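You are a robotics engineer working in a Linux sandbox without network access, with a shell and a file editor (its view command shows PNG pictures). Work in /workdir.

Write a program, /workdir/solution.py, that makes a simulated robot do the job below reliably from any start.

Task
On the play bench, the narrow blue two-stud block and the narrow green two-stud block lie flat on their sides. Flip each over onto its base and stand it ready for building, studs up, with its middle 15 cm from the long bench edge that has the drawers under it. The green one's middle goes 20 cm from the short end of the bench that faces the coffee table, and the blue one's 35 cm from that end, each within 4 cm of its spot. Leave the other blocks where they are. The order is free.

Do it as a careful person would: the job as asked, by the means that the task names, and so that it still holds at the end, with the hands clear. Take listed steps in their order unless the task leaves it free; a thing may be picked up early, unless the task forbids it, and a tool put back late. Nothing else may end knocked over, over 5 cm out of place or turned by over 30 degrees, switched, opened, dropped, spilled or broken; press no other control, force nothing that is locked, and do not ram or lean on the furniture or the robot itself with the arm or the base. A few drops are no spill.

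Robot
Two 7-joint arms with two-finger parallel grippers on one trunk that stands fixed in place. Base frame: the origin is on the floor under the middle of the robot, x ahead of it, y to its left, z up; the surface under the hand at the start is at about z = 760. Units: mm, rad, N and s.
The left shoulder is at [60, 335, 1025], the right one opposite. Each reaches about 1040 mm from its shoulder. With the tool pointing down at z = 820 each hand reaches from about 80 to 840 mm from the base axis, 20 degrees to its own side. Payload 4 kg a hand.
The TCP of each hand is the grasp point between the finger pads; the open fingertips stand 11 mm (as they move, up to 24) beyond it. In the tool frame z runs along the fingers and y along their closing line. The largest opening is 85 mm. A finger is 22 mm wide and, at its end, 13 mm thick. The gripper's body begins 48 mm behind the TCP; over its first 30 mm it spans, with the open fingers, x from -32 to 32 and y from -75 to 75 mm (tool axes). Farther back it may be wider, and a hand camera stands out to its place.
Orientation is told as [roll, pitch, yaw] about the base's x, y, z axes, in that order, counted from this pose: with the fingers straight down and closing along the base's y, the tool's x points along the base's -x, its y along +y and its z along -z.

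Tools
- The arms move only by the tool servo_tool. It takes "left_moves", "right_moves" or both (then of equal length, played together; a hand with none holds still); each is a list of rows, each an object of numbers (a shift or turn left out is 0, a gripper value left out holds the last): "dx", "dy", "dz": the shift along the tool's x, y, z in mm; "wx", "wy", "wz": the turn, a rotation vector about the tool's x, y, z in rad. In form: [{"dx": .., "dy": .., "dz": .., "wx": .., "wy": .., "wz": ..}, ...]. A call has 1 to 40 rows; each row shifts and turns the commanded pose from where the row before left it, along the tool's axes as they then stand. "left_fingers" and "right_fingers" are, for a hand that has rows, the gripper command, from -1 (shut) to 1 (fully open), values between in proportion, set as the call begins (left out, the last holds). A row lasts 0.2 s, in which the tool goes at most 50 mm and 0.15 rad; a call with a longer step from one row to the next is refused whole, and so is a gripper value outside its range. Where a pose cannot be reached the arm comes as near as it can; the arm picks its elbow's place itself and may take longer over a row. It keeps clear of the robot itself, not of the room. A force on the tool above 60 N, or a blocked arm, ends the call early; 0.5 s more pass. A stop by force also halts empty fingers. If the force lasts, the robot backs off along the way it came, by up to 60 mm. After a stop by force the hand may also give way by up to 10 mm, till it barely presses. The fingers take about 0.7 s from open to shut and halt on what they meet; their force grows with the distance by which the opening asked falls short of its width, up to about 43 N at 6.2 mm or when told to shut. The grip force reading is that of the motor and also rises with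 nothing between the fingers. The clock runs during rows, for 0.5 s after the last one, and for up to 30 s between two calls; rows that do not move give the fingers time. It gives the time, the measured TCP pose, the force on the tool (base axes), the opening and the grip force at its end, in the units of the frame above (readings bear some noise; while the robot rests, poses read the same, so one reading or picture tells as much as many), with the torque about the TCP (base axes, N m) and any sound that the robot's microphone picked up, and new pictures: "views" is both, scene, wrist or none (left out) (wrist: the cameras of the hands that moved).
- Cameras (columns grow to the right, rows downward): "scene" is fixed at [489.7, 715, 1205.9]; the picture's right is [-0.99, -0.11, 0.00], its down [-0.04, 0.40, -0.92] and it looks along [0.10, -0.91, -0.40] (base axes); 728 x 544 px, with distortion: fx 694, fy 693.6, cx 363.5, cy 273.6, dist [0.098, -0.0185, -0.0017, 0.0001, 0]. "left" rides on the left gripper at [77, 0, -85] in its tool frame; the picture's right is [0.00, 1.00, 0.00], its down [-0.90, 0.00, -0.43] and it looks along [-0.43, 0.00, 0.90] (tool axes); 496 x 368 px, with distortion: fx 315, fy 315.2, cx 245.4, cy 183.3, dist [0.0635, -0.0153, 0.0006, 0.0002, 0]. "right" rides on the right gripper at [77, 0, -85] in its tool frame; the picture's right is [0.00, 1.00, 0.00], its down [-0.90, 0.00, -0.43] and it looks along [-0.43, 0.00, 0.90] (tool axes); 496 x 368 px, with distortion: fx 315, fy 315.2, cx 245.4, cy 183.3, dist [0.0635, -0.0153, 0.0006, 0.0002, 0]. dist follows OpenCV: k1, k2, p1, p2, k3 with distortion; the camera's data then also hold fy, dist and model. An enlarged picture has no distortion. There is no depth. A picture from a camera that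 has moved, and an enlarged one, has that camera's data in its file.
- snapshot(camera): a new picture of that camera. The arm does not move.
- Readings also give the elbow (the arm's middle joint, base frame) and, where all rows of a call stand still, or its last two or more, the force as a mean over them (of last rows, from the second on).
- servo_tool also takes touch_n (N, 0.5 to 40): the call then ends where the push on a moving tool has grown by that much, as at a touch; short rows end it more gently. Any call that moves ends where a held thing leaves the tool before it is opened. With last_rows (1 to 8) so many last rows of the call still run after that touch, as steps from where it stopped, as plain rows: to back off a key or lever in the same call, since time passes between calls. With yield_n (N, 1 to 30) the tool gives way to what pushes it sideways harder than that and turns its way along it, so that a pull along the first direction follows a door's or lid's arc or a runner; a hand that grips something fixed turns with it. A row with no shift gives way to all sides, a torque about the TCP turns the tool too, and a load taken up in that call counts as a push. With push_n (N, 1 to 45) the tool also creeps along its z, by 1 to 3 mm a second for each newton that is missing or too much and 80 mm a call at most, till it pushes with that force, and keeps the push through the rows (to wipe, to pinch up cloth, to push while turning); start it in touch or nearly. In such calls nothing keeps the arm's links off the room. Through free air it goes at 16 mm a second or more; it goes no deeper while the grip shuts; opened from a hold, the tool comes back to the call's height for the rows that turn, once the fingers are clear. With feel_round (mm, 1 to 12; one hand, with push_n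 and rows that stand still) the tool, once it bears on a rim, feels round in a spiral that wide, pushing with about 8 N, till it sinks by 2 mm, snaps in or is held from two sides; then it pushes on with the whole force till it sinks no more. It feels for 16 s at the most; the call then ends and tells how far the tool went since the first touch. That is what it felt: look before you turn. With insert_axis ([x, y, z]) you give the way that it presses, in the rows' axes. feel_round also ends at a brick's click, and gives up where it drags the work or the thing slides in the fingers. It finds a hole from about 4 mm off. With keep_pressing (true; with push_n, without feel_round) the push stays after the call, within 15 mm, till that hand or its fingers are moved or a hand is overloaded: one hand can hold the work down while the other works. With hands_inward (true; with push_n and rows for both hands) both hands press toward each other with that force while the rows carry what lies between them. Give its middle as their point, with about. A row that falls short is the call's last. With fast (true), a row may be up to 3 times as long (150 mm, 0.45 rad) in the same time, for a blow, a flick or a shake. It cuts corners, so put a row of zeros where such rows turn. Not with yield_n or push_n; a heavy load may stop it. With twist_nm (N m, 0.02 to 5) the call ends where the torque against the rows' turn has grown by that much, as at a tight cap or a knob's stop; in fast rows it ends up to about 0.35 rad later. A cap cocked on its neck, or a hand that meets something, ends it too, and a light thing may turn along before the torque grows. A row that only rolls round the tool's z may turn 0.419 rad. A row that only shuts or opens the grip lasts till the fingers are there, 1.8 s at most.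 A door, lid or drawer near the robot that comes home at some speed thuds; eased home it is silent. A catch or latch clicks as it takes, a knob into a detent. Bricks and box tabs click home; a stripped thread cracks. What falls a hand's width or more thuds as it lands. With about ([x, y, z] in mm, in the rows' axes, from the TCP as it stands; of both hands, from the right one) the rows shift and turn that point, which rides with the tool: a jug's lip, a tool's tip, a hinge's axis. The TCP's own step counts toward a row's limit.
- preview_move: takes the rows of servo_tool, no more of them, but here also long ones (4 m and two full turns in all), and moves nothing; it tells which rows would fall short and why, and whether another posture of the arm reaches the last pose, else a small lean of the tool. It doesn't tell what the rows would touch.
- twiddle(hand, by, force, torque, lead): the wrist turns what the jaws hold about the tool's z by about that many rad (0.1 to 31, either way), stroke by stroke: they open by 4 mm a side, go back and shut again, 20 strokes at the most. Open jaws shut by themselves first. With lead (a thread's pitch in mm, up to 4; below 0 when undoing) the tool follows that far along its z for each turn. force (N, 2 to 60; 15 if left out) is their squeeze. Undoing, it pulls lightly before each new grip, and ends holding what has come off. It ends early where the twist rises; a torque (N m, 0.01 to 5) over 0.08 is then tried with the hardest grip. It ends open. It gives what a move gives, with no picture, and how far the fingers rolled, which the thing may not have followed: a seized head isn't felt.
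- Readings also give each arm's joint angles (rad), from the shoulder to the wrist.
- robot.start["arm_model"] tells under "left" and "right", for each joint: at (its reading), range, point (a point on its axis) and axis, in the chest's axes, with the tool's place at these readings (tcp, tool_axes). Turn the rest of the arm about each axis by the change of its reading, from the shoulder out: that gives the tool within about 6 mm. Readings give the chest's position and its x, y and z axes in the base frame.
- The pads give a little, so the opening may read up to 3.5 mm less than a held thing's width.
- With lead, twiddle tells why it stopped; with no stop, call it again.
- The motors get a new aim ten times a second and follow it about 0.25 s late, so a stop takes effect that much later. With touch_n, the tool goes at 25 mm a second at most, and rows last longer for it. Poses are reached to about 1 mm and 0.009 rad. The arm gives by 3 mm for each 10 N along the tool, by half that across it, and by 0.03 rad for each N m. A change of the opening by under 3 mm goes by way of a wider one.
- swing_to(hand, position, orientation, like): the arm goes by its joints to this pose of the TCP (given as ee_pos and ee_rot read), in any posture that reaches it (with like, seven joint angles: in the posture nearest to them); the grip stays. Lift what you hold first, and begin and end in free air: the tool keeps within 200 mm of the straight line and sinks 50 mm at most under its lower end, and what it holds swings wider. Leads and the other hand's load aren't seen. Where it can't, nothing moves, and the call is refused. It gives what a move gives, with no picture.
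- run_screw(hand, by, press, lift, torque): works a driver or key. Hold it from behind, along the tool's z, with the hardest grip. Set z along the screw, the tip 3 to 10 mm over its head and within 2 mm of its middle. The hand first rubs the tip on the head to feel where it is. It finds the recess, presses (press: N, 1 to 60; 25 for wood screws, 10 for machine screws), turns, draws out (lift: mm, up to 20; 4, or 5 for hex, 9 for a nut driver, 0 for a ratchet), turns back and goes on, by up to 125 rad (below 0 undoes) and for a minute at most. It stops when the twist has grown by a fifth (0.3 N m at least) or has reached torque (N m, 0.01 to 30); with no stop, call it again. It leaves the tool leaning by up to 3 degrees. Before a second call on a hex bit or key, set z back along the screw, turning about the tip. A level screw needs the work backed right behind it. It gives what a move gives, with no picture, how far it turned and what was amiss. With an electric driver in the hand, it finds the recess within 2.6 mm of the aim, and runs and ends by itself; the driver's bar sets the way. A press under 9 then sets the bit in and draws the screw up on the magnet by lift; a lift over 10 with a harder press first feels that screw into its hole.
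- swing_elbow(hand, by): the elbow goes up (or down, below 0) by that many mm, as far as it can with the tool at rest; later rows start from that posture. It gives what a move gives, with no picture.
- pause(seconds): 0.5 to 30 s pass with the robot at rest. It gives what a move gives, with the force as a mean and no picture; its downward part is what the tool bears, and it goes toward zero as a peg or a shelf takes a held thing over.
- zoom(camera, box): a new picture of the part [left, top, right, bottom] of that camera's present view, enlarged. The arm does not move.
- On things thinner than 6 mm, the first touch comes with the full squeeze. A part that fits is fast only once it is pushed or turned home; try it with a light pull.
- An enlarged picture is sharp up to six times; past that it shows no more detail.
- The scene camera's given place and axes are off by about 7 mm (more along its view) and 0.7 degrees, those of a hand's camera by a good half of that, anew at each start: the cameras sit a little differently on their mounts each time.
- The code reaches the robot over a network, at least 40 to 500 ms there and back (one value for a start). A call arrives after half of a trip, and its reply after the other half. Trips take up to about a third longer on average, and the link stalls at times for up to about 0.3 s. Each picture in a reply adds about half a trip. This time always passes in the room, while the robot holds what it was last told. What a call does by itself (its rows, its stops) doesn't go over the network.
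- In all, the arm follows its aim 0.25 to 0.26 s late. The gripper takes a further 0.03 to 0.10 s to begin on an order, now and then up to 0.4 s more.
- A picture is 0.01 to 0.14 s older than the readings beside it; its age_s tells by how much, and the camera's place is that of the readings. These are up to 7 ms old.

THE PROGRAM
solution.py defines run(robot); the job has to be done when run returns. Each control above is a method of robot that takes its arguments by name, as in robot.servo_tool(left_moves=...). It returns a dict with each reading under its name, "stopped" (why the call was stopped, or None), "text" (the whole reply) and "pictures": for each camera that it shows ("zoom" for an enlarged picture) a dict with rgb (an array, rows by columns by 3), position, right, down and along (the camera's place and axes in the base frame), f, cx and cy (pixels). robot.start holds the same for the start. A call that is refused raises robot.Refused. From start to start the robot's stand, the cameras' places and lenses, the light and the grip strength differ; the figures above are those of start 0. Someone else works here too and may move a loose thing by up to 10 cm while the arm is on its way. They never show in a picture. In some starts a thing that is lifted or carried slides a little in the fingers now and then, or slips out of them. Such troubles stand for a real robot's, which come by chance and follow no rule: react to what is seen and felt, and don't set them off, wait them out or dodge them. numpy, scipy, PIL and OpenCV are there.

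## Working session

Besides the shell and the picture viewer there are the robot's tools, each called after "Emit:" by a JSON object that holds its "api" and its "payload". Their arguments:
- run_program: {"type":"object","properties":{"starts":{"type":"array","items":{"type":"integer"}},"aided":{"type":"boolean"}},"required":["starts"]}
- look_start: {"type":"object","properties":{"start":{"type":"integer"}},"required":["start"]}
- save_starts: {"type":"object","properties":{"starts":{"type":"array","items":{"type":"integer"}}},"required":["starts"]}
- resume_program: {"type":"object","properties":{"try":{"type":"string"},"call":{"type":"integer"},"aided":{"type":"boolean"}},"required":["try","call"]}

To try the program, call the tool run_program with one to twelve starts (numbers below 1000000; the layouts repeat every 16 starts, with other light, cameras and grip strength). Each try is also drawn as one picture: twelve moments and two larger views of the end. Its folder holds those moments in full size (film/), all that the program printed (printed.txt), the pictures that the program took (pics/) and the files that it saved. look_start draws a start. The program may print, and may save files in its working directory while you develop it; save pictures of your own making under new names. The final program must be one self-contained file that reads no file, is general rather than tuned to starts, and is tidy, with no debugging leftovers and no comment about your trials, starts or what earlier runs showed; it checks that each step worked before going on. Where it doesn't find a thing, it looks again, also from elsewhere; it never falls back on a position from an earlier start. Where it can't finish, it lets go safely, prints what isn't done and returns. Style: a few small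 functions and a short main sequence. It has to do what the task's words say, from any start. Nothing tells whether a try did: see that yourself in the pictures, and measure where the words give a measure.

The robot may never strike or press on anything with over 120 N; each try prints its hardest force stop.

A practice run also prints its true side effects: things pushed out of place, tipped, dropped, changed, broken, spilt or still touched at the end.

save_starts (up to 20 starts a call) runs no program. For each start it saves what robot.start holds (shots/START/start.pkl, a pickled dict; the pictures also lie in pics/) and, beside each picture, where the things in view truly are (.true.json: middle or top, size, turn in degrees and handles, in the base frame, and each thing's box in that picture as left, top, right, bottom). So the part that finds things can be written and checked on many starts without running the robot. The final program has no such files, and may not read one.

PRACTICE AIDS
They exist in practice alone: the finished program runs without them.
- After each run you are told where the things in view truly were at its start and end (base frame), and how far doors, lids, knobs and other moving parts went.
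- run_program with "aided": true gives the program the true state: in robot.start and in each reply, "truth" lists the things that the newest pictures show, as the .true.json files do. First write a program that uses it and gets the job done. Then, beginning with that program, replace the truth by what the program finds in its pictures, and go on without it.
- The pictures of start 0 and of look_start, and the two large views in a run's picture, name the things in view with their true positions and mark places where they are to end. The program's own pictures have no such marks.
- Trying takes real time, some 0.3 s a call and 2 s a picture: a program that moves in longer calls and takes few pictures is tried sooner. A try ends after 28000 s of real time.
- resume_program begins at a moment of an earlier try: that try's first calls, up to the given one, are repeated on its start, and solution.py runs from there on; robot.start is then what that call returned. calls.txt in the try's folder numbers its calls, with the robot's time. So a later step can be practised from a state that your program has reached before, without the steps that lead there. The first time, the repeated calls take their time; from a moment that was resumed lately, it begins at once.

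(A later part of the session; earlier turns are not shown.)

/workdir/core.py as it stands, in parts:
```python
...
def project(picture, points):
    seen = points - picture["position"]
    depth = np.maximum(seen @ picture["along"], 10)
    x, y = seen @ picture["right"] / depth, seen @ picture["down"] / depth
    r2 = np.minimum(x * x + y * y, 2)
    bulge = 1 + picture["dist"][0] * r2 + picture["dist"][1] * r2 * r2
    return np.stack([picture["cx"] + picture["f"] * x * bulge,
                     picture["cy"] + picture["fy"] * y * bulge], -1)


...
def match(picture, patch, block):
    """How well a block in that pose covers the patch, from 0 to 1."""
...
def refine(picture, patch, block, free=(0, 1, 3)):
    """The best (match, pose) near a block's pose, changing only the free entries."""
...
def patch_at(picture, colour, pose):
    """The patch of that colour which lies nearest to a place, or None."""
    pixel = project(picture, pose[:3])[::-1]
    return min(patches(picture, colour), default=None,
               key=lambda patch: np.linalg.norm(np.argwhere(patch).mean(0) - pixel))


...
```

```bash
cd /workdir; grep -v '    fit' runs/004_start0/log.txt | cut -c1-250
```

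```text
  move left 6.3 [520.0 400.0 1060.0 | 180.0 22.9 0] miss [-0.4   0.6  -0.6  -0.09  0.17] True  F [0.1, -0.1, -0.7] gap 85.3 j [1.778, -0.122, 0.86, 0.281] 
  move right 12.7 [589.2 -230.0 1119.1 | 180.0 25.2 0] miss [ 0.68  0.4   0.51 -0.2  -0.11] True  F [0.6, 0.6, 0.4] gap 85.1 j [1.436, 0.183, 1.045, -0.337] 
  pic None [([664.0, 210.0, 776.0], -90.0, 90), ([726.0, -240.0, 776.0], -90.0, 90)]
BENCH [502.0 -346.3 760.0 | 0.0 0.0 0]
  move right 14.7 [589.2 -230.0 1119.1 | 180.0 25.2 0] miss [ 0.68  0.3   0.61 -0.2  -0.11] True  F [0.7, 0.0, -0.2] gap 85.1 j [1.436, 0.183, 1.045, -0.335] 
  pic None [([664.0, 210.0, 776.0], -90.0, 90), ([726.0, -240.0, 776.0], -90.0, 90)]
  move right 20.4 [599.7 -238.7 938.6 | 180.0 54.4 0] miss [-1.25  2.08  1.06 -0.2  -0.11] True  F [0.1, 0.5, 0.1] gap 85.1 j [2.325, 0.586, -0.595, -1.054] 
  pic None [([664.0, 210.0, 776.0], -90.0, 90), ([726.0, -240.0, 776.0], -90.0, 90)]
  move right 25.2 [692.4 -239.4 979.2 | 180.0 25.8 0] miss [ 0.95  0.54 -1.18 -0.09 -0.17] True  F [-0.5, -0.7, 0.6] gap 85.1 j [1.417, 0.607, 0.813, -0.6] 
  pic None [([664.0, 210.0, 776.0], -90.0, 90), ([726.0, -240.0, 776.0], -90.0, 90)]
SEEN green [727.3 -239.4 776.5 | 179.9 90.0 0]
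PLAN right ['[727.3 -239.4 776.5 | 179.9 90.0 0]', '[729.3 -239.4 787.0 | 179.9 53.0 0]', '[652.0 -146.3 789.0 | 60.0 0.0 0]']
  move right 30.2 [661.4 -239.3 838.2 | 179.9 53.0 0] miss [-0.91  0.51 -0.15  0.1  -0.12] True  F [-0.3, -0.4, 0.2] gap 85.1 j [2.155, 0.117, -0.649, -0.564] 
  pic None [([664.0, 210.0, 776.0], -90.0, 90), ([726.0, -240.0, 776.0], -90.0, 90)]
  REFINE {} 0.9 [727.3 -239.4 776.5 | 179.9 90.0 0] -> [727.8 -238.1 776.5 | 181.5 90.0 0]
  move right 31.8 [681.9 -239.4 823.1 | 181.5 53.0 0] miss [-1.34  2.48  0.59 -0.24  0.11] True  F [-0.1, -0.6, 0.3] gap 85.1 j [2.094, 0.147, -0.658, -0.571] 
  move right 35.4 [729.8 -238.1 787.0 | 181.5 53.0 0] miss [ 1.06  1.19 -0.6  -0.24 -0.  ] True  F [0.3, 0.0, -0.7] gap 85.1 j [1.916, 0.159, -0.616, -0.606] 
  grip -1.0 65.7 42.6 [0.8, 0.5, -0.2] None [731.0 -237.0 786.8 | 181.3 53.1 0]
  move right 43.8 [646.8 -155.4 822.0 | 60.0 -37.0 0] miss [-0.85  0.09  0.3  -0.13  0.21] True  F [-0.1, 0.8, -1.2] gap 65.7 j [1.696, -1.389, 0.86, -1.054] 
  pic None [([664.0, 210.0, 776.0], -90.0, 90), ([651.0, -146.0, 828.0], 150.0, 0)]
  REFINE {'free': (0, 1, 2, 4)} 0.977 [651.2 -146.2 824.3 | 60.0 0.0 0] -> [656.0 -141.4 823.9 | 60.0 -8.8 0]
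  move right 45.6 [642.7 -160.4 809.7 | 60.0 -28.2 0] miss [-1.34 -0.62 -0.53  0.1   0.13] True  F [-1.0, -0.5, -0.6] gap 65.7 j [1.634, -1.213, 0.845, -1.269] 
  move right 49.2 [642.7 -160.4 775.0 | 60.0 -28.2 0] miss [ 0.16  1.08 12.4   0.1  -0.1 ] False stopped in row 14 (right hand): the force on the tool changed by as much as was asked; the commanded pose now lies on the row's line, as far along as the
  grip 1.0 85.3 0.0 [0.0, 0.7, 0.3] None [642.9 -159.3 787.4 | 60.1 -28.2 0]
  move right 52.5 [622.8 -194.2 862.2 | 60.1 -28.3 0] miss [ 0.69 -2.76  0.26 -0.11  0.  ] True  F [-0.4, -0.8, -0.2] gap 85.3 j [1.676, -1.11, 0.918, -1.295] 
  move right 58.1 [517.8 -159.3 938.6 | 180.0 54.4 0] miss [-0.45 -0.    0.26 -0.02 -0.23] True  F [-1.0, 0.2, 0.9] gap 85.3 j [2.424, 0.323, -0.403, -1.028] 
  pic None [([664.0, 210.0, 776.0], -90.0, 90), ([645.0, -156.0, 789.0], 150.0, 0)]
  move right 61.6 [614.2 -155.3 979.2 | 180.0 25.8 0] miss [-0.96 -0.06 -0.18 -0.09 -0.4 ] True  F [0.2, 0.4, 0.5] gap 85.3 j [1.627, 0.141, 0.674, -0.464] 
  pic None [([664.0, 210.0, 776.0], -90.0, 90), ([645.0, -156.0, 789.0], 150.0, 0)]
SEEN green [646.1 -154.9 789.0 | 59.9 0.0 0]
  move right 64.7 [589.2 -230.0 1119.1 | 180.0 25.2 0] miss [1.18 3.   0.51 0.02 0.  ] True  F [-0.5, -0.4, -0.3] gap 85.3 j [1.443, 0.073, 1.037, -0.25] 
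  pic None [([664.0, 210.0, 776.0], -90.0, 90), ([645.0, -156.0, 789.0], 150.0, 0)]
  move right 67.4 [520.0 -400.0 1060.0 | 180.0 22.9 0] miss [3.2  0.6  0.6  0.09 0.11] True  F [-0.7, -0.1, -0.5] gap 85.3 j [1.773, -0.147, 0.869, 0.295] 
  move left 69.8 [589.2 230.0 1119.1 | 180.0 25.2 0] miss [-1.22 -0.3  -3.99  0.09  0.17] True  F [-0.2, 0.3, -0.1] gap 85.3 j [1.464, 0.147, 1.018, -0.307] 
  pic None [([664.0, 210.0, 776.0], -90.0, 90), ([645.0, -156.0, 789.0], 150.0, 0)]
  move left 75.5 [538.4 208.5 938.6 | 180.0 54.4 0] miss [-1.08 -1.58 -1.54  0.6   0.34] True  F [0.0, -0.4, 0.0] gap 85.3 j [2.44, 2.48, 0.696, -2.904] 
  pic None [([664.0, 210.0, 776.0], -90.0, 90), ([645.0, -156.0, 789.0], 150.0, 0)]
  move left 80.7 [633.2 206.9 979.2 | 180.0 25.8 0] miss [-3.34 -2.14 -1.18  0.09  0.11] True  F [-0.7, 0.2, 0.7] gap 85.3 j [1.627, 0.539, 0.707, -0.681] 
  pic None [([664.0, 210.0, 776.0], -90.0, 90), ([645.0, -156.0, 789.0], 150.0, 0)]
SEEN blue [665.5 207.2 776.5 | 0.3 90.0 0]
PLAN left ['[665.5 207.2 776.5 | 180.3 -90.0 0]', '[655.5 207.1 787.0 | 180.3 28.6 0]', '[612.0 207.2 776.5 | 60.0 -90.0 0]']
  move left 83.6 [614.7 206.9 861.6 | 180.3 28.6 0] miss [-2.91 -0.73 -0.19 -0.24  0.06] True  F [0.0, -0.5, 0.9] gap 85.3 j [1.899, 0.833, 0.272, -1.058] 
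  pic None [([664.0, 210.0, 776.0], -90.0, 90), ([645.0, -156.0, 789.0], 150.0, 0)]
  REFINE {} 0.898 [665.5 207.2 776.5 | 180.3 -90.0 0] -> [666.2 207.6 776.5 | 179.7 -90.0 0]
  move left 85.1 [627.4 207.8 839.7 | 179.7 28.6 0] miss [-1.69 -0.27  1.05 -0.17 -0.06] True  F [0.4, 0.0, 0.6] gap 85.3 j [1.873, 0.853, 0.229, -1.066] 
  move left 88.7 [656.2 207.6 787.0 | 179.7 28.6 0] miss [-0.65 -2.21  0.2  -0.17  0.06] True  F [-0.5, 0.6, -0.1] gap 85.3 j [1.798, 0.874, 0.126, -1.107] 
  grip -1.0 65.5 42.5 [0.6, -0.5, -0.3] None [655.3 205.6 787.3 | 179.5 28.6 0]
  move left 95.7 [617.0 215.8 822.0 | 60.0 28.6 0] miss [ 0.1  -1.23  1.   -0.3   0.34] True  F [-1.0, -0.7, 0.2] gap 65.5 j [1.033, 0.85, 1.513, 1.55] 
  pic None [([613.0, 208.0, 812.0], 150.0, 90), ([645.0, -156.0, 789.0], 150.0, 0)]
  REFINE {'free': (0, 1, 2, 4)} 0.96 [612.0 205.9 812.6 | 60.0 -90.0 0] -> [610.2 206.8 805.8 | 60.0 -77.2 0]
  move left 97.5 [616.9 212.8 814.7 | 60.0 15.9 0] miss [ 1.13 -0.14  0.67 -0.3  -0.07] True  F [-0.4, 0.2, -0.9] gap 65.5 j [1.187, 0.965, 1.405, 1.401] 
  move left 101.0 [616.9 212.8 775.0 | 60.0 15.9 0] miss [-0.67 -1.94 16.9  -0.18  0.04] False stopped in row 14 (left hand): the force on the tool changed by as much as was asked; the commanded pose now lies on the row's line, as far along as the to
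  grip 1.0 85.1 0.1 [0.5, -0.2, -0.1] None [616.0 211.8 792.0 | 59.7 15.9 0]
  move left 104.3 [627.9 231.1 873.6 | 59.8 15.9 0] miss [ 0.47  0.74 -0.74  0.11  0.28] True  F [0.5, 0.6, -0.7] gap 85.1 j [1.073, 0.904, 1.531, 1.47] 
  move left 110.9 [491.1 210.9 938.6 | 180.0 54.4 0] miss [ 0.55  1.3  -0.24  0.09  0.  ] True  F [0.4, -0.2, -0.4] gap 85.1 j [2.534, -1.105, -1.536, 0.81] 
  pic None [([617.0, 212.0, 776.0], 150.0, 90), ([645.0, -156.0, 789.0], 150.0, 0)]
  move left 114.0 [585.2 208.8 979.2 | 180.0 25.8 0] miss [-1.41 -1.    0.12 -0.09 -0.06] True  F [0.5, 0.6, -0.5] gap 85.1 j [1.752, -1.806, -1.292, 1.866] 
  pic None [([617.0, 212.0, 776.0], 150.0, 90), ([645.0, -156.0, 789.0], 150.0, 0)]
SEEN blue [617.8 208.1 776.5 | 239.0 90.0 0]
PLAN left ['[617.8 208.1 776.5 | 239.0 90.0 0]', '[618.8 209.9 787.0 | 239.0 53.0 0]', '[652.0 3.7 789.0 | 270.0 0.0 0]']
  move left 118.5 [583.9 151.7 838.2 | 239.0 53.0 0] miss [-1.48  2.24 -0.45 -0.31  0.11] True  F [0.9, 0.5, -0.5] gap 85.1 j [1.438, -1.707, -1.686, 0.564] 
  pic None [([617.0, 212.0, 776.0], 150.0, 90), ([645.0, -156.0, 789.0], 150.0, 0)]
  REFINE {} 0.84 [617.8 208.1 776.5 | 239.0 90.0 0] -> [620.5 214.9 776.5 | 241.5 90.0 0]
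  move left 120.0 [598.6 174.6 823.1 | 241.5 53.0 0] miss [-0.65  2.63 -0.01 -0.06 -0.  ] True  F [1.2, -0.2, 1.1] gap 85.1 j [1.412, -1.698, -1.66, 0.567] 
  move left 123.5 [621.4 216.7 787.0 | 241.5 53.0 0] miss [-1.14  1.53 -1.   -0.06 -0.  ] True  F [0.0, 0.5, 0.1] gap 85.1 j [1.44, -1.632, -1.573, 0.553] 
  grip -1.0 66.0 42.3 [0.9, -0.1, 0.3] None [620.7 217.9 786.8 | 241.5 53.0 0]
  move left 131.2 [652.0 14.2 822.0 | 270.0 -37.0 0] miss [-0.9   0.9   0.   -0.41 -0.01] True  F [1.0, 0.0, -1.0] gap 66.0 j [1.183, -2.271, -0.983, 0.853] 
  pic None [([651.0, 5.0, 830.0], 179.0, 1), ([645.0, -156.0, 789.0], 150.0, 0)]
  REFINE {'free': (0, 1, 2, 4)} 0.669 [651.0 4.6 824.0 | 270.0 0.0 0] -> [650.0 -44.2 851.4 | 270.0 45.4 0]
  move left 136.9 [652.0 14.2 775.0 | 270.0 -37.0 0] miss [-0.5   1.6   6.9  -0.01  0.1 ] False stopped in row 23 (left hand): the force on the tool changed by as much as was asked; the commanded pose now lies on the row's line, as far along as the t
  grip 1.0 85.2 0.1 [0.1, 0.0, 0.6] None [651.5 15.8 781.8 | 270.0 -36.9 0]
  move left 140.0 [651.5 66.8 849.9 | 270.0 -36.9 0] miss [-1.71 -0.53 -1.17  0.    0.  ] True  F [0.7, 0.3, 0.1] gap 85.2 j [1.223, -2.299, -1.042, 0.887] 
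  move left 145.4 [526.4 15.8 938.6 | 180.0 54.4 0] miss [ 0.35  1.3  -1.24  0.38 -0.11] True  F [-1.0, 0.7, -0.1] gap 85.2 j [2.033, -1.264, -1.424, 0.845] 
  pic None [([651.0, 6.0, 789.0], 180.0, 0), ([645.0, -156.0, 789.0], 150.0, 0)]
  move left 148.6 [621.6 3.8 979.2 | 180.0 25.8 0] miss [ 1.3   1.11 -1.08 -0.02 -0.17] True  F [-0.1, 0.6, -0.6] gap 85.2 j [1.288, -1.871, -1.328, 1.833] 
  pic None [([651.0, 6.0, 789.0], 180.0, 0), ([645.0, -156.0, 789.0], 150.0, 0)]
SEEN blue [650.7 3.1 789.0 | 89.8 0.0 0]
  move left 152.9 [520.0 400.0 1060.0 | 180.0 22.9 0] miss [-0.4  -0.4  -2.8   0.2   0.11] True  F [-0.3, 0.0, 0.0] gap 85.2 j [1.758, -2.124, -1.297, 2.412] 
  move right 156.9 [521.0 -154.9 938.6 | 180.0 54.4 0] miss [2.77 2.39 2.36 0.38 0.06] True  F [0.3, 0.4, 0.0] gap 85.3 j [2.402, 0.456, -0.408, -1.182] 
  pic None [([651.0, 6.0, 789.0], 180.0, 0), ([645.0, -156.0, 789.0], 150.0, 0)]
  move right 160.5 [613.8 -154.4 979.2 | 180.0 25.8 0] miss [3.39 1.34 0.42 0.09 0.06] True  F [-0.7, 0.0, 0.5] gap 85.3 j [1.614, 0.216, 0.679, -0.525] 
  pic None [([651.0, 6.0, 789.0], 180.0, 0), ([645.0, -156.0, 789.0], 150.0, 0)]
SEEN green [646.6 -155.5 789.0 | 60.0 0.0 0]
  move right 164.0 [520.0 -400.0 1060.0 | 180.0 22.9 0] miss [ 2.    3.3   3.   -0.02  0.17] True  F [0.4, -0.4, -0.6] gap 85.3 j [1.768, -0.112, 0.871, 0.258] 
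  move left 167.5 [525.6 3.1 938.6 | 180.0 54.4 0] miss [-1.22 -0.48 -1.24 -0.26 -0.23] True  F [0.2, 0.0, 0.7] gap 85.2 j [1.998, -1.297, -1.379, 0.848] 
  pic None [([651.0, 6.0, 789.0], 180.0, 0), ([645.0, -156.0, 789.0], 150.0, 0)]
  move left 170.7 [622.4 3.2 979.2 | 180.0 25.8 0] miss [ 1.61 -2.7  -0.48 -0.02 -0.11] True  F [0.2, 0.8, 0.7] gap 85.2 j [1.276, -1.843, -1.351, 1.827] 
  pic None [([651.0, 6.0, 789.0], 180.0, 0), ([645.0, -156.0, 789.0], 150.0, 0)]
SEEN blue [651.8 2.4 789.0 | 89.8 0.0 0]
  move left 174.9 [520.0 400.0 1060.0 | 180.0 22.9 0] miss [ 1.6  -1.4  -2.2  -0.2   0.06] True  F [0.7, 0.3, -0.3] gap 85.2 j [1.751, -2.089, -1.339, 2.391] 
```

View /workdir/runs/004_start0/film.png

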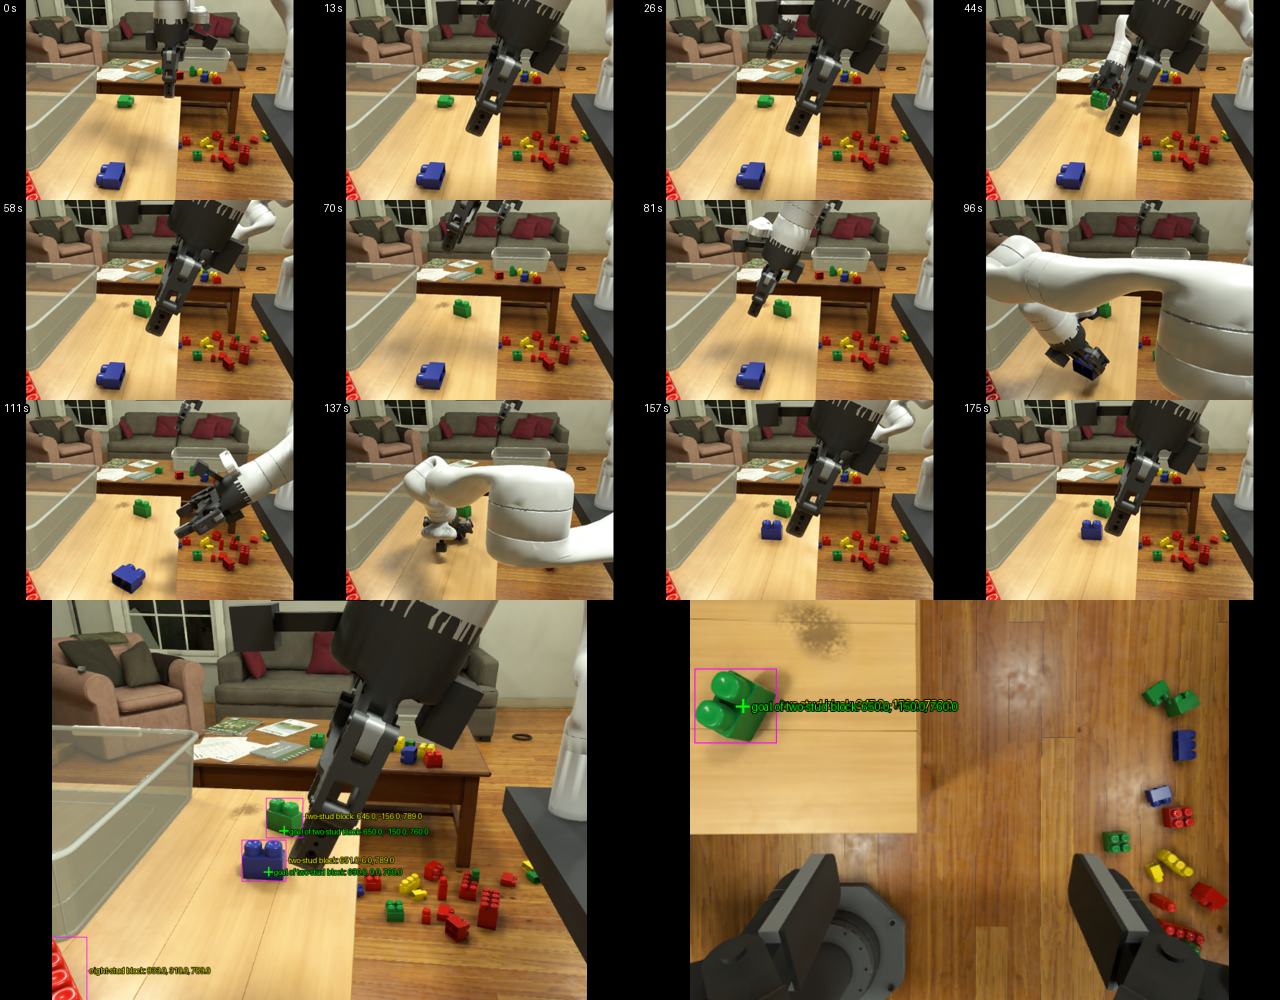

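```bash
cd /workdir; grep -v '    fit' runs/004_start1/log.txt | sed -n '/SEEN blue/,$p' | cut -c1-230 | awk '/unreach/{n++; if(n>5) next} {print}' | head -60; grep -h stopped runs/004_start0/log.txt | head -1; grep -h 'fit' runs/004_start0/log.txt | sed -n 13,24p; ls runs/004_start0/pics | grep png | tr '\n' ' '
python -c "
import cv2,glob,numpy as np
f=sorted(glob.glob('runs/004_start0/pics/*.png'))[3:]
ims=[cv2.imread(f[i]) for i in (4,5,12,13,16,17,18,19)]
cv2.imwrite('pics/inhand.png',np.vstack([np.hstack(ims[:4]),np.hstack(ims[4:])]))"
```

```text
SEEN blue [718.0 158.8 776.5 | -0.4 90.0 0]
PLAN left ['[718.0 158.8 776.5 | 179.6 -90.0 0]', '[708.0 158.9 787.0 | 179.6 28.6 0]', '[660.2 158.8 776.5 | 60.0 -90.0 0]']
  move left 110.0 [667.3 159.2 861.6 | 179.6 28.6 0] miss [2.31 0.31 0.91 0.01 0.06] True  F [0.0, 0.5, 0.2] gap 85.1 j [1.648, 0.777, 0.44, -0.997] 
  pic None [([714.0, 160.0, 776.0], -90.0, 90), ([693.0, -198.0, 789.0], 149.0, 0)]
  REFINE {} 0.866 [718.0 158.8 776.5 | 179.6 -90.0 0] -> [717.9 160.4 776.5 | 179.6 -90.0 0]
  move left 111.8 [679.1 160.6 839.7 | 179.6 28.6 0] miss [3.4  1.07 0.25 0.05 0.06] True  F [0.1, -0.2, 0.2] gap 85.1 j [1.621, 0.792, 0.405, -1.007] 
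  move left 115.5 [707.9 160.4 787.0 | 179.6 28.6 0] miss [ 0.84  0.46  0.9  -0.01  0.06] True  F [-0.2, 0.2, -0.5] gap 85.1 j [1.55, 0.817, 0.333, -1.031] 
  grip -1.0 65.7 27.6 [-0.1, -0.3, 0.3] None [708.9 161.6 787.5 | 179.7 28.7 0]
  move left 122.7 [665.2 167.5 822.0 | 60.0 28.6 0] miss [ 0.9   1.1   0.    0.27 -0.11] True  F [1.0, -0.1, -0.2] gap 65.7 j [0.724, 0.787, 1.573, 1.639] 
  pic None [([663.0, 164.0, 810.0], 150.0, 90), ([693.0, -198.0, 789.0], 149.0, 0)]
  REFINE {'free': (0, 1, 2, 4)} 0.971 [661.2 159.9 811.5 | 60.0 -90.0 0] -> [662.3 161.6 800.5 | 60.0 -83.3 0]
  move left 124.5 [661.8 162.5 818.6 | 60.0 21.9 0] miss [ 1.41  1.88  0.05  0.27 -0.09] True  F [-0.2, 0.2, 0.1] gap 65.7 j [0.843, 0.84, 1.494, 1.552] 
  move left 128.8 [661.8 162.5 775.0 | 60.0 21.9 0] miss [ 1.01  1.18 14.7   0.27 -0.03] False stopped in row 17 (left hand): the force on the tool changed by as much as was asked; the commanded pose now lies on the row's line, as
  grip 1.0 84.8 0.1 [-0.2, -0.1, 0.6] None [662.4 163.1 789.8 | 60.3 21.9 0]
  move left 132.5 [678.5 191.2 868.6 | 60.3 21.9 0] miss [ 0.69 -0.22 -0.47  0.   -0.06] True  F [0.6, -0.5, -0.6] gap 84.8 j [0.689, 0.813, 1.628, 1.632] 
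  move left 138.0 [537.7 163.7 938.6 | 180.0 54.4 0] miss [ 0.95 -0.9  -0.44 -0.2  -0.06] True  F [-0.8, 0.1, -1.2] gap 84.8 j [2.372, -0.649, -0.513, 0.068] 
  pic None [([662.0, 162.0, 776.0], 150.0, 90), ([693.0, -198.0, 789.0], 149.0, 0)]
  move left 141.7 [635.2 160.6 979.2 | 180.0 25.8 0] miss [ 0.07  0.65 -0.08 -0.32  0.  ] True  F [0.2, 0.5, -0.4] gap 84.8 j [1.588, -0.538, 0.761, 0.11] 
  pic None [([662.0, 162.0, 776.0], 150.0, 90), ([693.0, -198.0, 789.0], 149.0, 0)]
SEEN blue [665.4 160.0 776.5 | 239.3 90.0 0]
  unreachable [666.4 161.7 787.0 | 239.3 53.0 0] [700.2 -33.8 787.0 | 270.0 -37.0 0] left hand would fall short: row 7, 8, 9 (row 7: joint 4 at its end (1 is at the shoulder); short by 43.0 mm and 0.0 rad; another posture of the a
  unreachable [666.4 161.7 787.0 | 239.3 53.0 0] [695.0 -35.2 787.0 | 300.0 -37.0 0] left hand would fall short: row 7, 8, 9 (row 7: joint 4 at its end (1 is at the shoulder); short by 38.0 mm and 0.0 rad; another posture of the a
  unreachable [666.4 161.7 787.0 | 59.3 -37.0 0] [691.1 -39.0 787.0 | 150.0 53.0 0] left hand would fall short: row 8, 9, 10 (row 8: joint 4 at its end (1 is at the shoulder); short by 21.0 mm and 0.0 rad; another posture of the a
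  unreachable [666.4 161.7 787.0 | 59.3 -37.0 0] [695.0 -35.2 787.0 | 120.0 53.0 0] left hand would fall short: row 8, 9, 10 (row 8: joint 4 at its end (1 is at the shoulder); short by 23.0 mm and 0.0 rad; another posture of the a
  unreachable [666.4 161.7 787.0 | 59.3 -37.0 0] [689.7 -44.3 787.0 | 180.0 53.0 0] left hand would fall short: row 8, 9, 10 (row 8: joint 4 at its end (1 is at the shoulder); short by 26.0 mm and 0.0 rad; another posture of the a
PLAN left ['[665.4 160.0 776.5 | 239.3 90.0 0]', '[670.5 168.6 787.0 | 239.3 28.6 0]', '[660.2 160.0 776.5 | 180.0 90.0 0]']
  move left 152.5 [649.7 133.6 861.6 | 239.3 28.6 0] miss [-0.97  0.42  0.11 -0.1   0.34] True  F [0.3, 0.0, 0.5] gap 84.8 j [1.197, -0.613, 1.175, -1.121] 
  pic None [([662.0, 162.0, 776.0], 150.0, 90), ([693.0, -198.0, 789.0], 149.0, 0)]
  REFINE {} 0.862 [665.4 160.0 776.5 | 239.3 90.0 0] -> [663.2 164.5 776.5 | 239.6 90.0 0]
  move left 154.3 [653.8 148.3 839.7 | 239.6 28.6 0] miss [-0.76  0.26  1.05 -0.35  0.29] True  F [-0.6, 0.3, 0.0] gap 84.8 j [1.222, -0.625, 1.126, -1.105] 
  move left 157.9 [668.3 173.2 787.0 | 239.6 28.6 0] miss [ 0.1  -0.56 -0.6  -0.35  0.23] True  F [0.1, 0.0, -0.9] gap 84.8 j [1.239, -0.663, 1.021, -1.084] 
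  grip -1.0 65.7 27.8 [0.4, -0.5, -0.3] None [668.9 172.3 787.0 | 239.3 29.0 0]
  move left 163.3 [670.2 160.0 822.0 | 180.0 28.6 0] miss [-0.7  -0.73  0.2  -0.2  -0.17] True  F [-0.6, 1.0, -0.8] gap 66.4 j [1.693, -0.642, 0.298, 0.199] 
  pic None [([663.0, 160.0, 791.0], 92.0, 136), ([693.0, -198.0, 789.0], 149.0, 0)]
  REFINE {'free': (0, 1, 2, 4)} 0.768 [659.5 159.3 811.7 | 180.0 90.0 0] -> [663.7 164.0 768.7 | 180.0 125.0 0]
  move left 165.5 [670.2 160.0 775.0 | 180.0 28.6 0] miss [-0.6  -0.43 46.   -0.2  -0.23] False stopped in row 3 (left hand): the force on the tool changed by as much as was asked; the commanded pose now lies on the row's line, as
  grip 1.0 85.1 0.0 [0.4, 0.5, -0.7] None [669.6 159.6 820.9 | 179.8 28.4 0]
  move left 168.8 [629.1 159.7 895.8 | 179.8 28.4 0] miss [ 1.35 -0.25  0.04  0.    0.17] True  F [-0.1, -0.2, 0.0] gap 85.1 j [1.772, -0.545, 0.41, 0.113] 
  move left 171.5 [544.5 159.6 938.6 | 180.0 54.4 0] miss [-0.55 -0.7  -0.34  0.2   0.06] True  F [0.3, 0.0, 0.3] gap 85.1 j [2.36, -0.506, -0.463, -0.094] 
  pic None [([702.0, 162.0, 776.0], 91.0, 90), ([693.0, -198.0, 789.0], 149.0, 0)]
  move left 175.1 [674.3 159.7 979.2 | 180.0 25.8 0] miss [ 0.12 -0.68 -0.48  0.43  0.4 ] True  F [-1.1, 0.3, 0.5] gap 85.1 j [1.454, -0.342, 0.75, -0.056] 
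  pic None [([702.0, 162.0, 776.0], 91.0, 90), ([693.0, -198.0, 789.0], 149.0, 0)]
SEEN blue [706.1 160.4 776.5 | 180.2 90.0 0]
PLAN left ['[706.1 160.4 776.5 | 180.2 90.0 0]', '[708.1 160.4 787.0 | 180.2 53.0 0]', '[700.2 -44.3 789.0 | 300.0 0.0 0]']
  move left 179.9 [640.2 160.2 838.2 | 180.2 53.0 0] miss [ 0.72  0.95 -2.05 -0.1  -0.  ] True  F [0.3, 0.0, 0.0] gap 85.1 j [2.121, -0.283, -0.557, -0.314] 
  pic None [([702.0, 162.0, 776.0], 91.0, 90), ([693.0, -198.0, 789.0], 149.0, 0)]
  REFINE {} 0.834 [706.1 160.4 776.5 | 180.2 90.0 0] -> [708.7 162.0 776.5 | 180.1 90.0 0]
  move left 181.7 [662.8 161.9 823.1 | 180.1 53.0 0] miss [ 1.59  0.48 -0.11 -0.04 -0.  ] True  F [0.0, 0.6, -0.6] gap 85.1 j [2.051, -0.258, -0.543, -0.321] 
  move left 185.3 [710.7 162.0 787.0 | 180.1 53.0 0] miss [-0.12 -0.13  0.4  -0.04 -0.  ] True  F [0.5, -0.8, 0.4] gap 85.1 j [1.895, -0.237, -0.515, -0.333] 
  grip -1.0 65.6 27.5 [0.8, -0.8, 2.8] None [710.7 161.7 787.8 | 180.1 53.0 0]
  move left 193.6 [695.0 -35.2 822.0 | 300.0 -37.0 0] miss [ -1.25   0.81  -1.7  -59.61  45.07] False  F [-0.6, 0.1, 0.0] gap 65.6 j [0.033, -0.848, 1.709, -1.6] 
  move left 198.0 [693.7 -34.4 775.0 | 240.1 8.3 0] miss [-0.8  0.5 19.1  0.   0. ] False stopped in row 17 (left hand): the force on the tool changed by as much as was asked; the commanded pose now lies on the row's line, as far 
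  grip 1.0 85.6 0.1 [0.1, -1.3, 0.2] None [693.0 -33.9 794.1 | 240.1 8.3 0]
  move left 201.0 [686.8 -44.5 878.2 | 240.1 8.3 0] miss [  1.33   7.14 -50.71   0.06   0.  ] False  F [-0.2, -0.5, 0.4] gap 85.6 j [0.033, -1.456, 1.738, -1.613] 
  move left 202.3 [520.0 400.0 1060.0 | 180.0 22.9 0] miss [ 167.8  -436.9  -220.     59.83  -14.54] False  F [-0.6, -0.1, 0.0] gap 85.6 j [0.031, -1.45, 1.751, -1.611] 
  move right 205.8 [567.8 -33.9 938.6 | 180.0 54.4 0] miss [ -3.15 -27.8   12.66   0.09  -2.39] False  F [0.1, -0.9, 0.1] gap 85.2 j [2.073, 0.49, -0.035, -1.292] 
  pic None [([678.0, -55.0, 776.0], 145.0, 90), ([693.0, -198.0, 789.0], 149.0, 0)]
  move right 208.1 [647.0 -51.1 979.2 | 180.0 25.8 0] miss [-80.92 -11.15 -27.68   0.32  25.59] False  F [0.5, -0.1, 0.5] gap 85.2 j [2.072, 0.501, -0.037, -1.281] 
  pic None [([678.0, -55.0, 776.0], 145.0, 90), ([693.0, -198.0, 789.0], 149.0, 0)]
SEEN blue [680.6 -51.0 776.5 | 236.2 90.0 0]
  move right 49.2 [642.7 -160.4 775.0 | 60.0 -28.2 0] miss [ 0.16  1.08 12.4   0.1  -0.1 ] False stopped in row 14 (right hand): the force on the tool changed by as much as was asked; the commanded pose now lies on the row's line, as far along as the tool got F [0.5, 0.5, 0.6] gap 65.7 j [1.635, -1.255, 0.815, -1.223] 
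    fit base 0.831 [726.7 -239.5 789.0 | 180.2 0.0 0]
    fit side 0.933 [726.0 -239.4 776.5 | 180.0 90.0 0]
    fit end 0.875 [715.3 -240.3 793.0 | 267.3 90.0 90]
    fit studs 0.798 [719.1 -239.1 789.0 | 0.0 180.0 0]
    fit base 0.626 [728.8 -240.0 789.0 | 24.7 0.0 0]
    fit side 0.957 [727.3 -239.4 776.5 | 179.9 90.0 0]
    fit end 0.643 [730.4 -239.2 793.0 | 63.9 90.0 90]
    fit studs 0.65 [728.6 -237.8 789.0 | 157.9 180.0 0]
    fit base 0.923 [647.9 -155.3 789.0 | 62.6 0.0 0]
    fit side 0.685 [651.1 -151.0 776.5 | 81.1 90.0 0]
    fit end 0.826 [637.8 -153.1 793.0 | 152.8 90.0 90]
    fit studs 0.855 [640.8 -156.8 789.0 | 67.1 180.0 0]
000_left.png 000_right.png 000_scene.png 005_right.png 007_right.png 010_right.png 012_right.png 016_right.png 024_right.png 032_right.png 034_right.png 037_right.png 040_left.png 044_left.png 047_left.png 050_left.png 057_left.png 065_left.png 067_left.png 071_left.png 077_left.png 084_left.png 086_left.png 090_right.png 092_right.png 096_left.png 098_left.png 
```

View /workdir/pics/inhand.png

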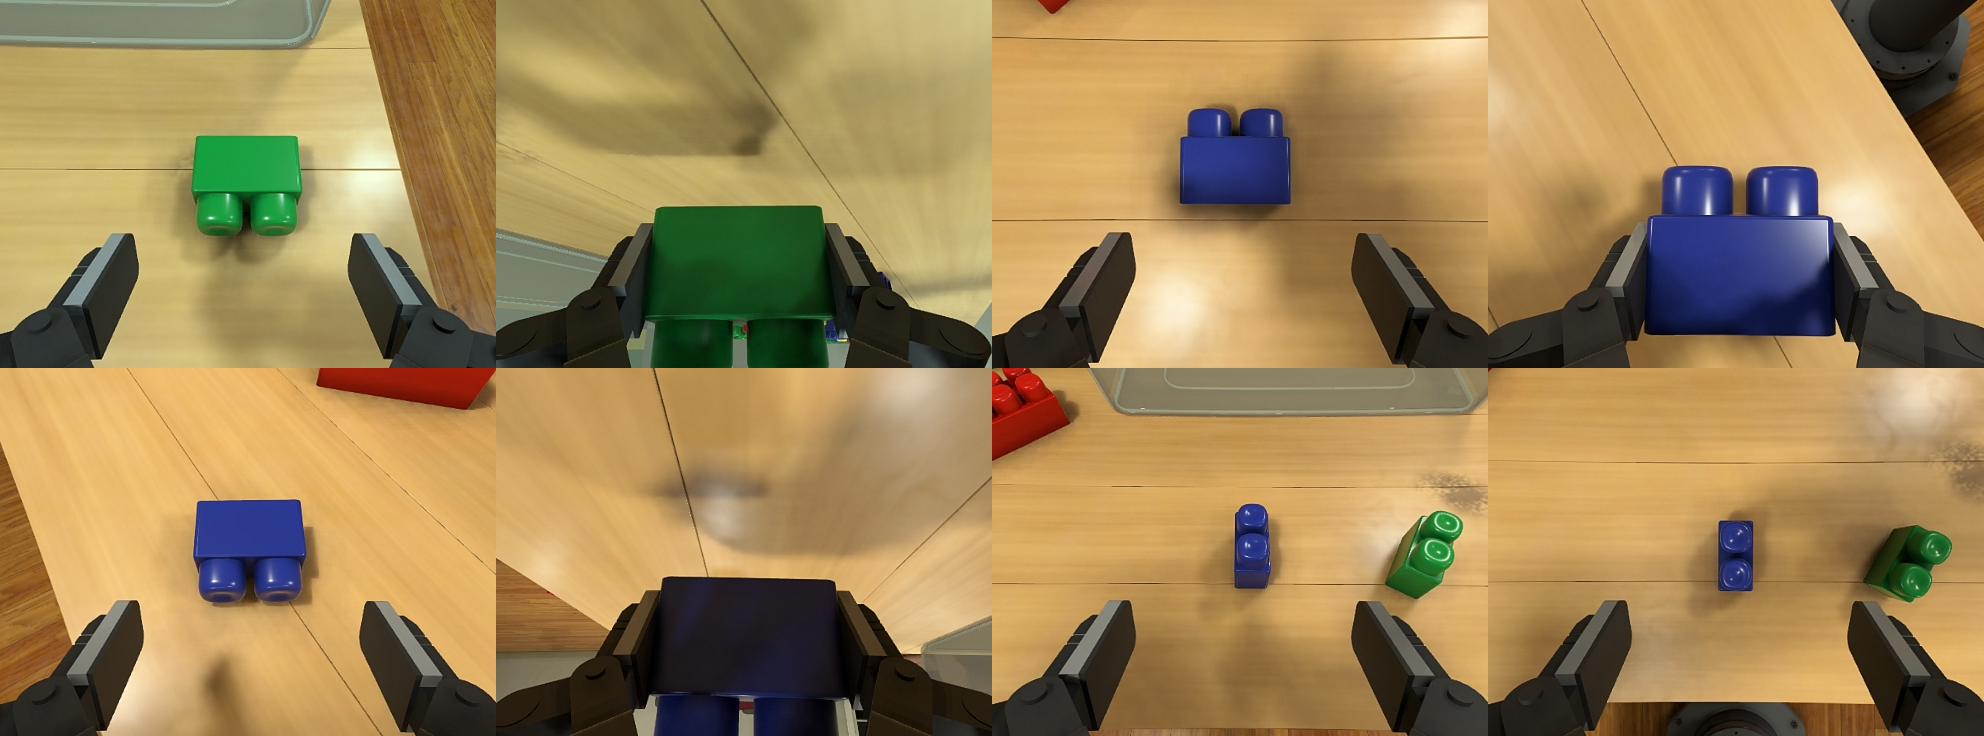

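```bash
cd /workdir; cat > t3.py <<'EOF'
import core, json, glob, re, cv2, numpy as np, itertools, pickle
from core import *
np.set_printoptions(precision=2,suppress=True,linewidth=200)
data=[]
for run in ('004_start0','004_start1'):
    fs=sorted(glob.glob(f'runs/{run}/pics/*.png'))[3:]
    L=[eval(l.split('None',1)[1]) for l in open(f'runs/{run}/log.txt') if l.startswith('  pic')]
    for f,T in zip(fs,L):
        p={k:(np.array(v) if isinstance(v,list) else v) for k,v in json.load(open(f[:-3]+'json')).items()}
        p['rgb']=cv2.imread(f)[:,:,::-1].copy()
        for col,(c,yaw,tilt) in zip(('blue','green'),T):
            if c[2]>790: continue
            uv=project(p,np.array(c))
            if np.abs(uv-[245,184]).max()>60 or np.linalg.norm(p['position']-c)>350: continue
            m=patch_at(p,col,np.array(c))
            cands=[np.array([c[0],c[1],776.5 if tilt else 789,np.radians(yaw+s),np.radians(tilt),0]) for s in (90,-90)]
            data.append((p,m,max(cands,key=lambda b:match(p,m,b)),col))
print(len(data))
def parts(top=9,r=14.5,r2=11,sh=5,pw=2):
    a=np.radians(np.arange(0,360,30)+15)
    k=(abs(np.cos(a))**pw+abs(np.sin(a))**pw)**(-1/pw)
    body=np.array([[x,y,z] for x in (-16.5,16.5) for y in (-33,33) for z in (-29,top)])
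    stud=np.array([[q*kk*np.cos(t),q*kk*np.sin(t),z] for q,z in ((r,top),(r,29-sh),(r2,29)) for t,kk in zip(a,k)])
    return [body,stud+[0,16.5,0],stud-[0,16.5,0]]
def ev(dil,**k):
    core.BLOCK_PARTS=parts(**k); out={'blue':[],'green':[]}
    for p,m,b,col in data:
        if dil: m=cv2.dilate(m,cv2.getStructuringElement(cv2.MORPH_CROSS if dil==1 else cv2.MORPH_RECT,(3,3)))
        s,o=refine(p,m,refine(p,m,b)[1]); s2,o2=refine(p,m,o,free=(0,1,2,3))
        out[col].append([s*100,s2*100,o2[2]-b[2],-(o-b)[:3]@p['down'],np.degrees(abs(o[3]-b[3]))])
    print(dil,k,{c:np.mean(v,0) for c,v in out.items()})
if __name__=='__main__':
    ev(0);ev(1);ev(2)
    for k in (dict(top=11,r=13.5,pw=3),dict(top=13,r=13.5,pw=3),dict(top=9,r=13.5,pw=3),dict(top=11,r=13,pw=3),dict(top=11,r=14,pw=3),dict(top=11,r=13.5,pw=4),dict(top=11,r=13.5,pw=3,r2=12),dict(top=11,r=13.5,pw=3,r2=10),dict(top=11,r=14.5,pw=2)): ev(1,**k)
EOF
python t3.py
```

```text
40
0 {} {'blue': array([ 85.2 ,  94.03, -18.61,   2.91,   0.69]), 'green': array([92.61, 96.64, -8.82,  1.34,  1.23])}
1 {} {'blue': array([ 89.99,  94.77, -10.97,   2.57,   0.62]), 'green': array([96.37, 97.01, -1.8 ,  1.15,  0.65])}
2 {} {'blue': array([91.3 , 94.6 , -7.39,  2.58,  0.51]), 'green': array([96.28, 96.82,  0.33,  1.09,  0.43])}
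1 {'top': 11, 'r': 13.5, 'pw': 3} {'blue': array([ 89.28,  94.91, -12.43,   2.47,   0.66]), 'green': array([95.82, 96.68, -2.42,  1.3 ,  0.41])}
1 {'top': 13, 'r': 13.5, 'pw': 3} {'blue': array([ 88.77,  94.65, -12.97,   2.72,   0.69]), 'green': array([95.24, 96.48, -3.22,  1.21,  0.55])}
1 {'top': 9, 'r': 13.5, 'pw': 3} {'blue': array([ 89.73,  94.56, -10.9 ,   2.58,   0.65]), 'green': array([96.13, 96.72, -1.64,  1.23,  0.37])}
1 {'top': 11, 'r': 13, 'pw': 3} {'blue': array([ 89.29,  94.53, -11.85,   2.68,   0.66]), 'green': array([95.5 , 96.32, -2.47,  1.25,  0.49])}
1 {'top': 11, 'r': 14, 'pw': 3} {'blue': array([ 89.12,  95.09, -12.09,   2.81,   0.72]), 'green': array([96.03, 96.95, -2.45,  1.2 ,  0.52])}
1 {'top': 11, 'r': 13.5, 'pw': 4} {'blue': array([ 89.01,  94.99, -12.21,   2.76,   0.85]), 'green': array([95.79, 96.8 , -2.94,  1.21,  0.73])}
1 {'top': 11, 'r': 13.5, 'pw': 3, 'r2': 12} {'blue': array([ 88.85,  94.78, -12.2 ,   2.79,   0.76]), 'green': array([95.61, 96.94, -3.81,  1.32,  0.45])}
1 {'top': 11, 'r': 13.5, 'pw': 3, 'r2': 10} {'blue': array([ 89.59,  94.5 , -10.52,   2.56,   0.67]), 'green': array([95.85, 96.5 , -1.74,  1.2 ,  0.57])}
1 {'top': 11, 'r': 14.5, 'pw': 2} {'blue': array([ 89.45,  94.75, -11.21,   2.75,   0.63]), 'green': array([96.06, 96.85, -2.11,  1.24,  0.64])}
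```

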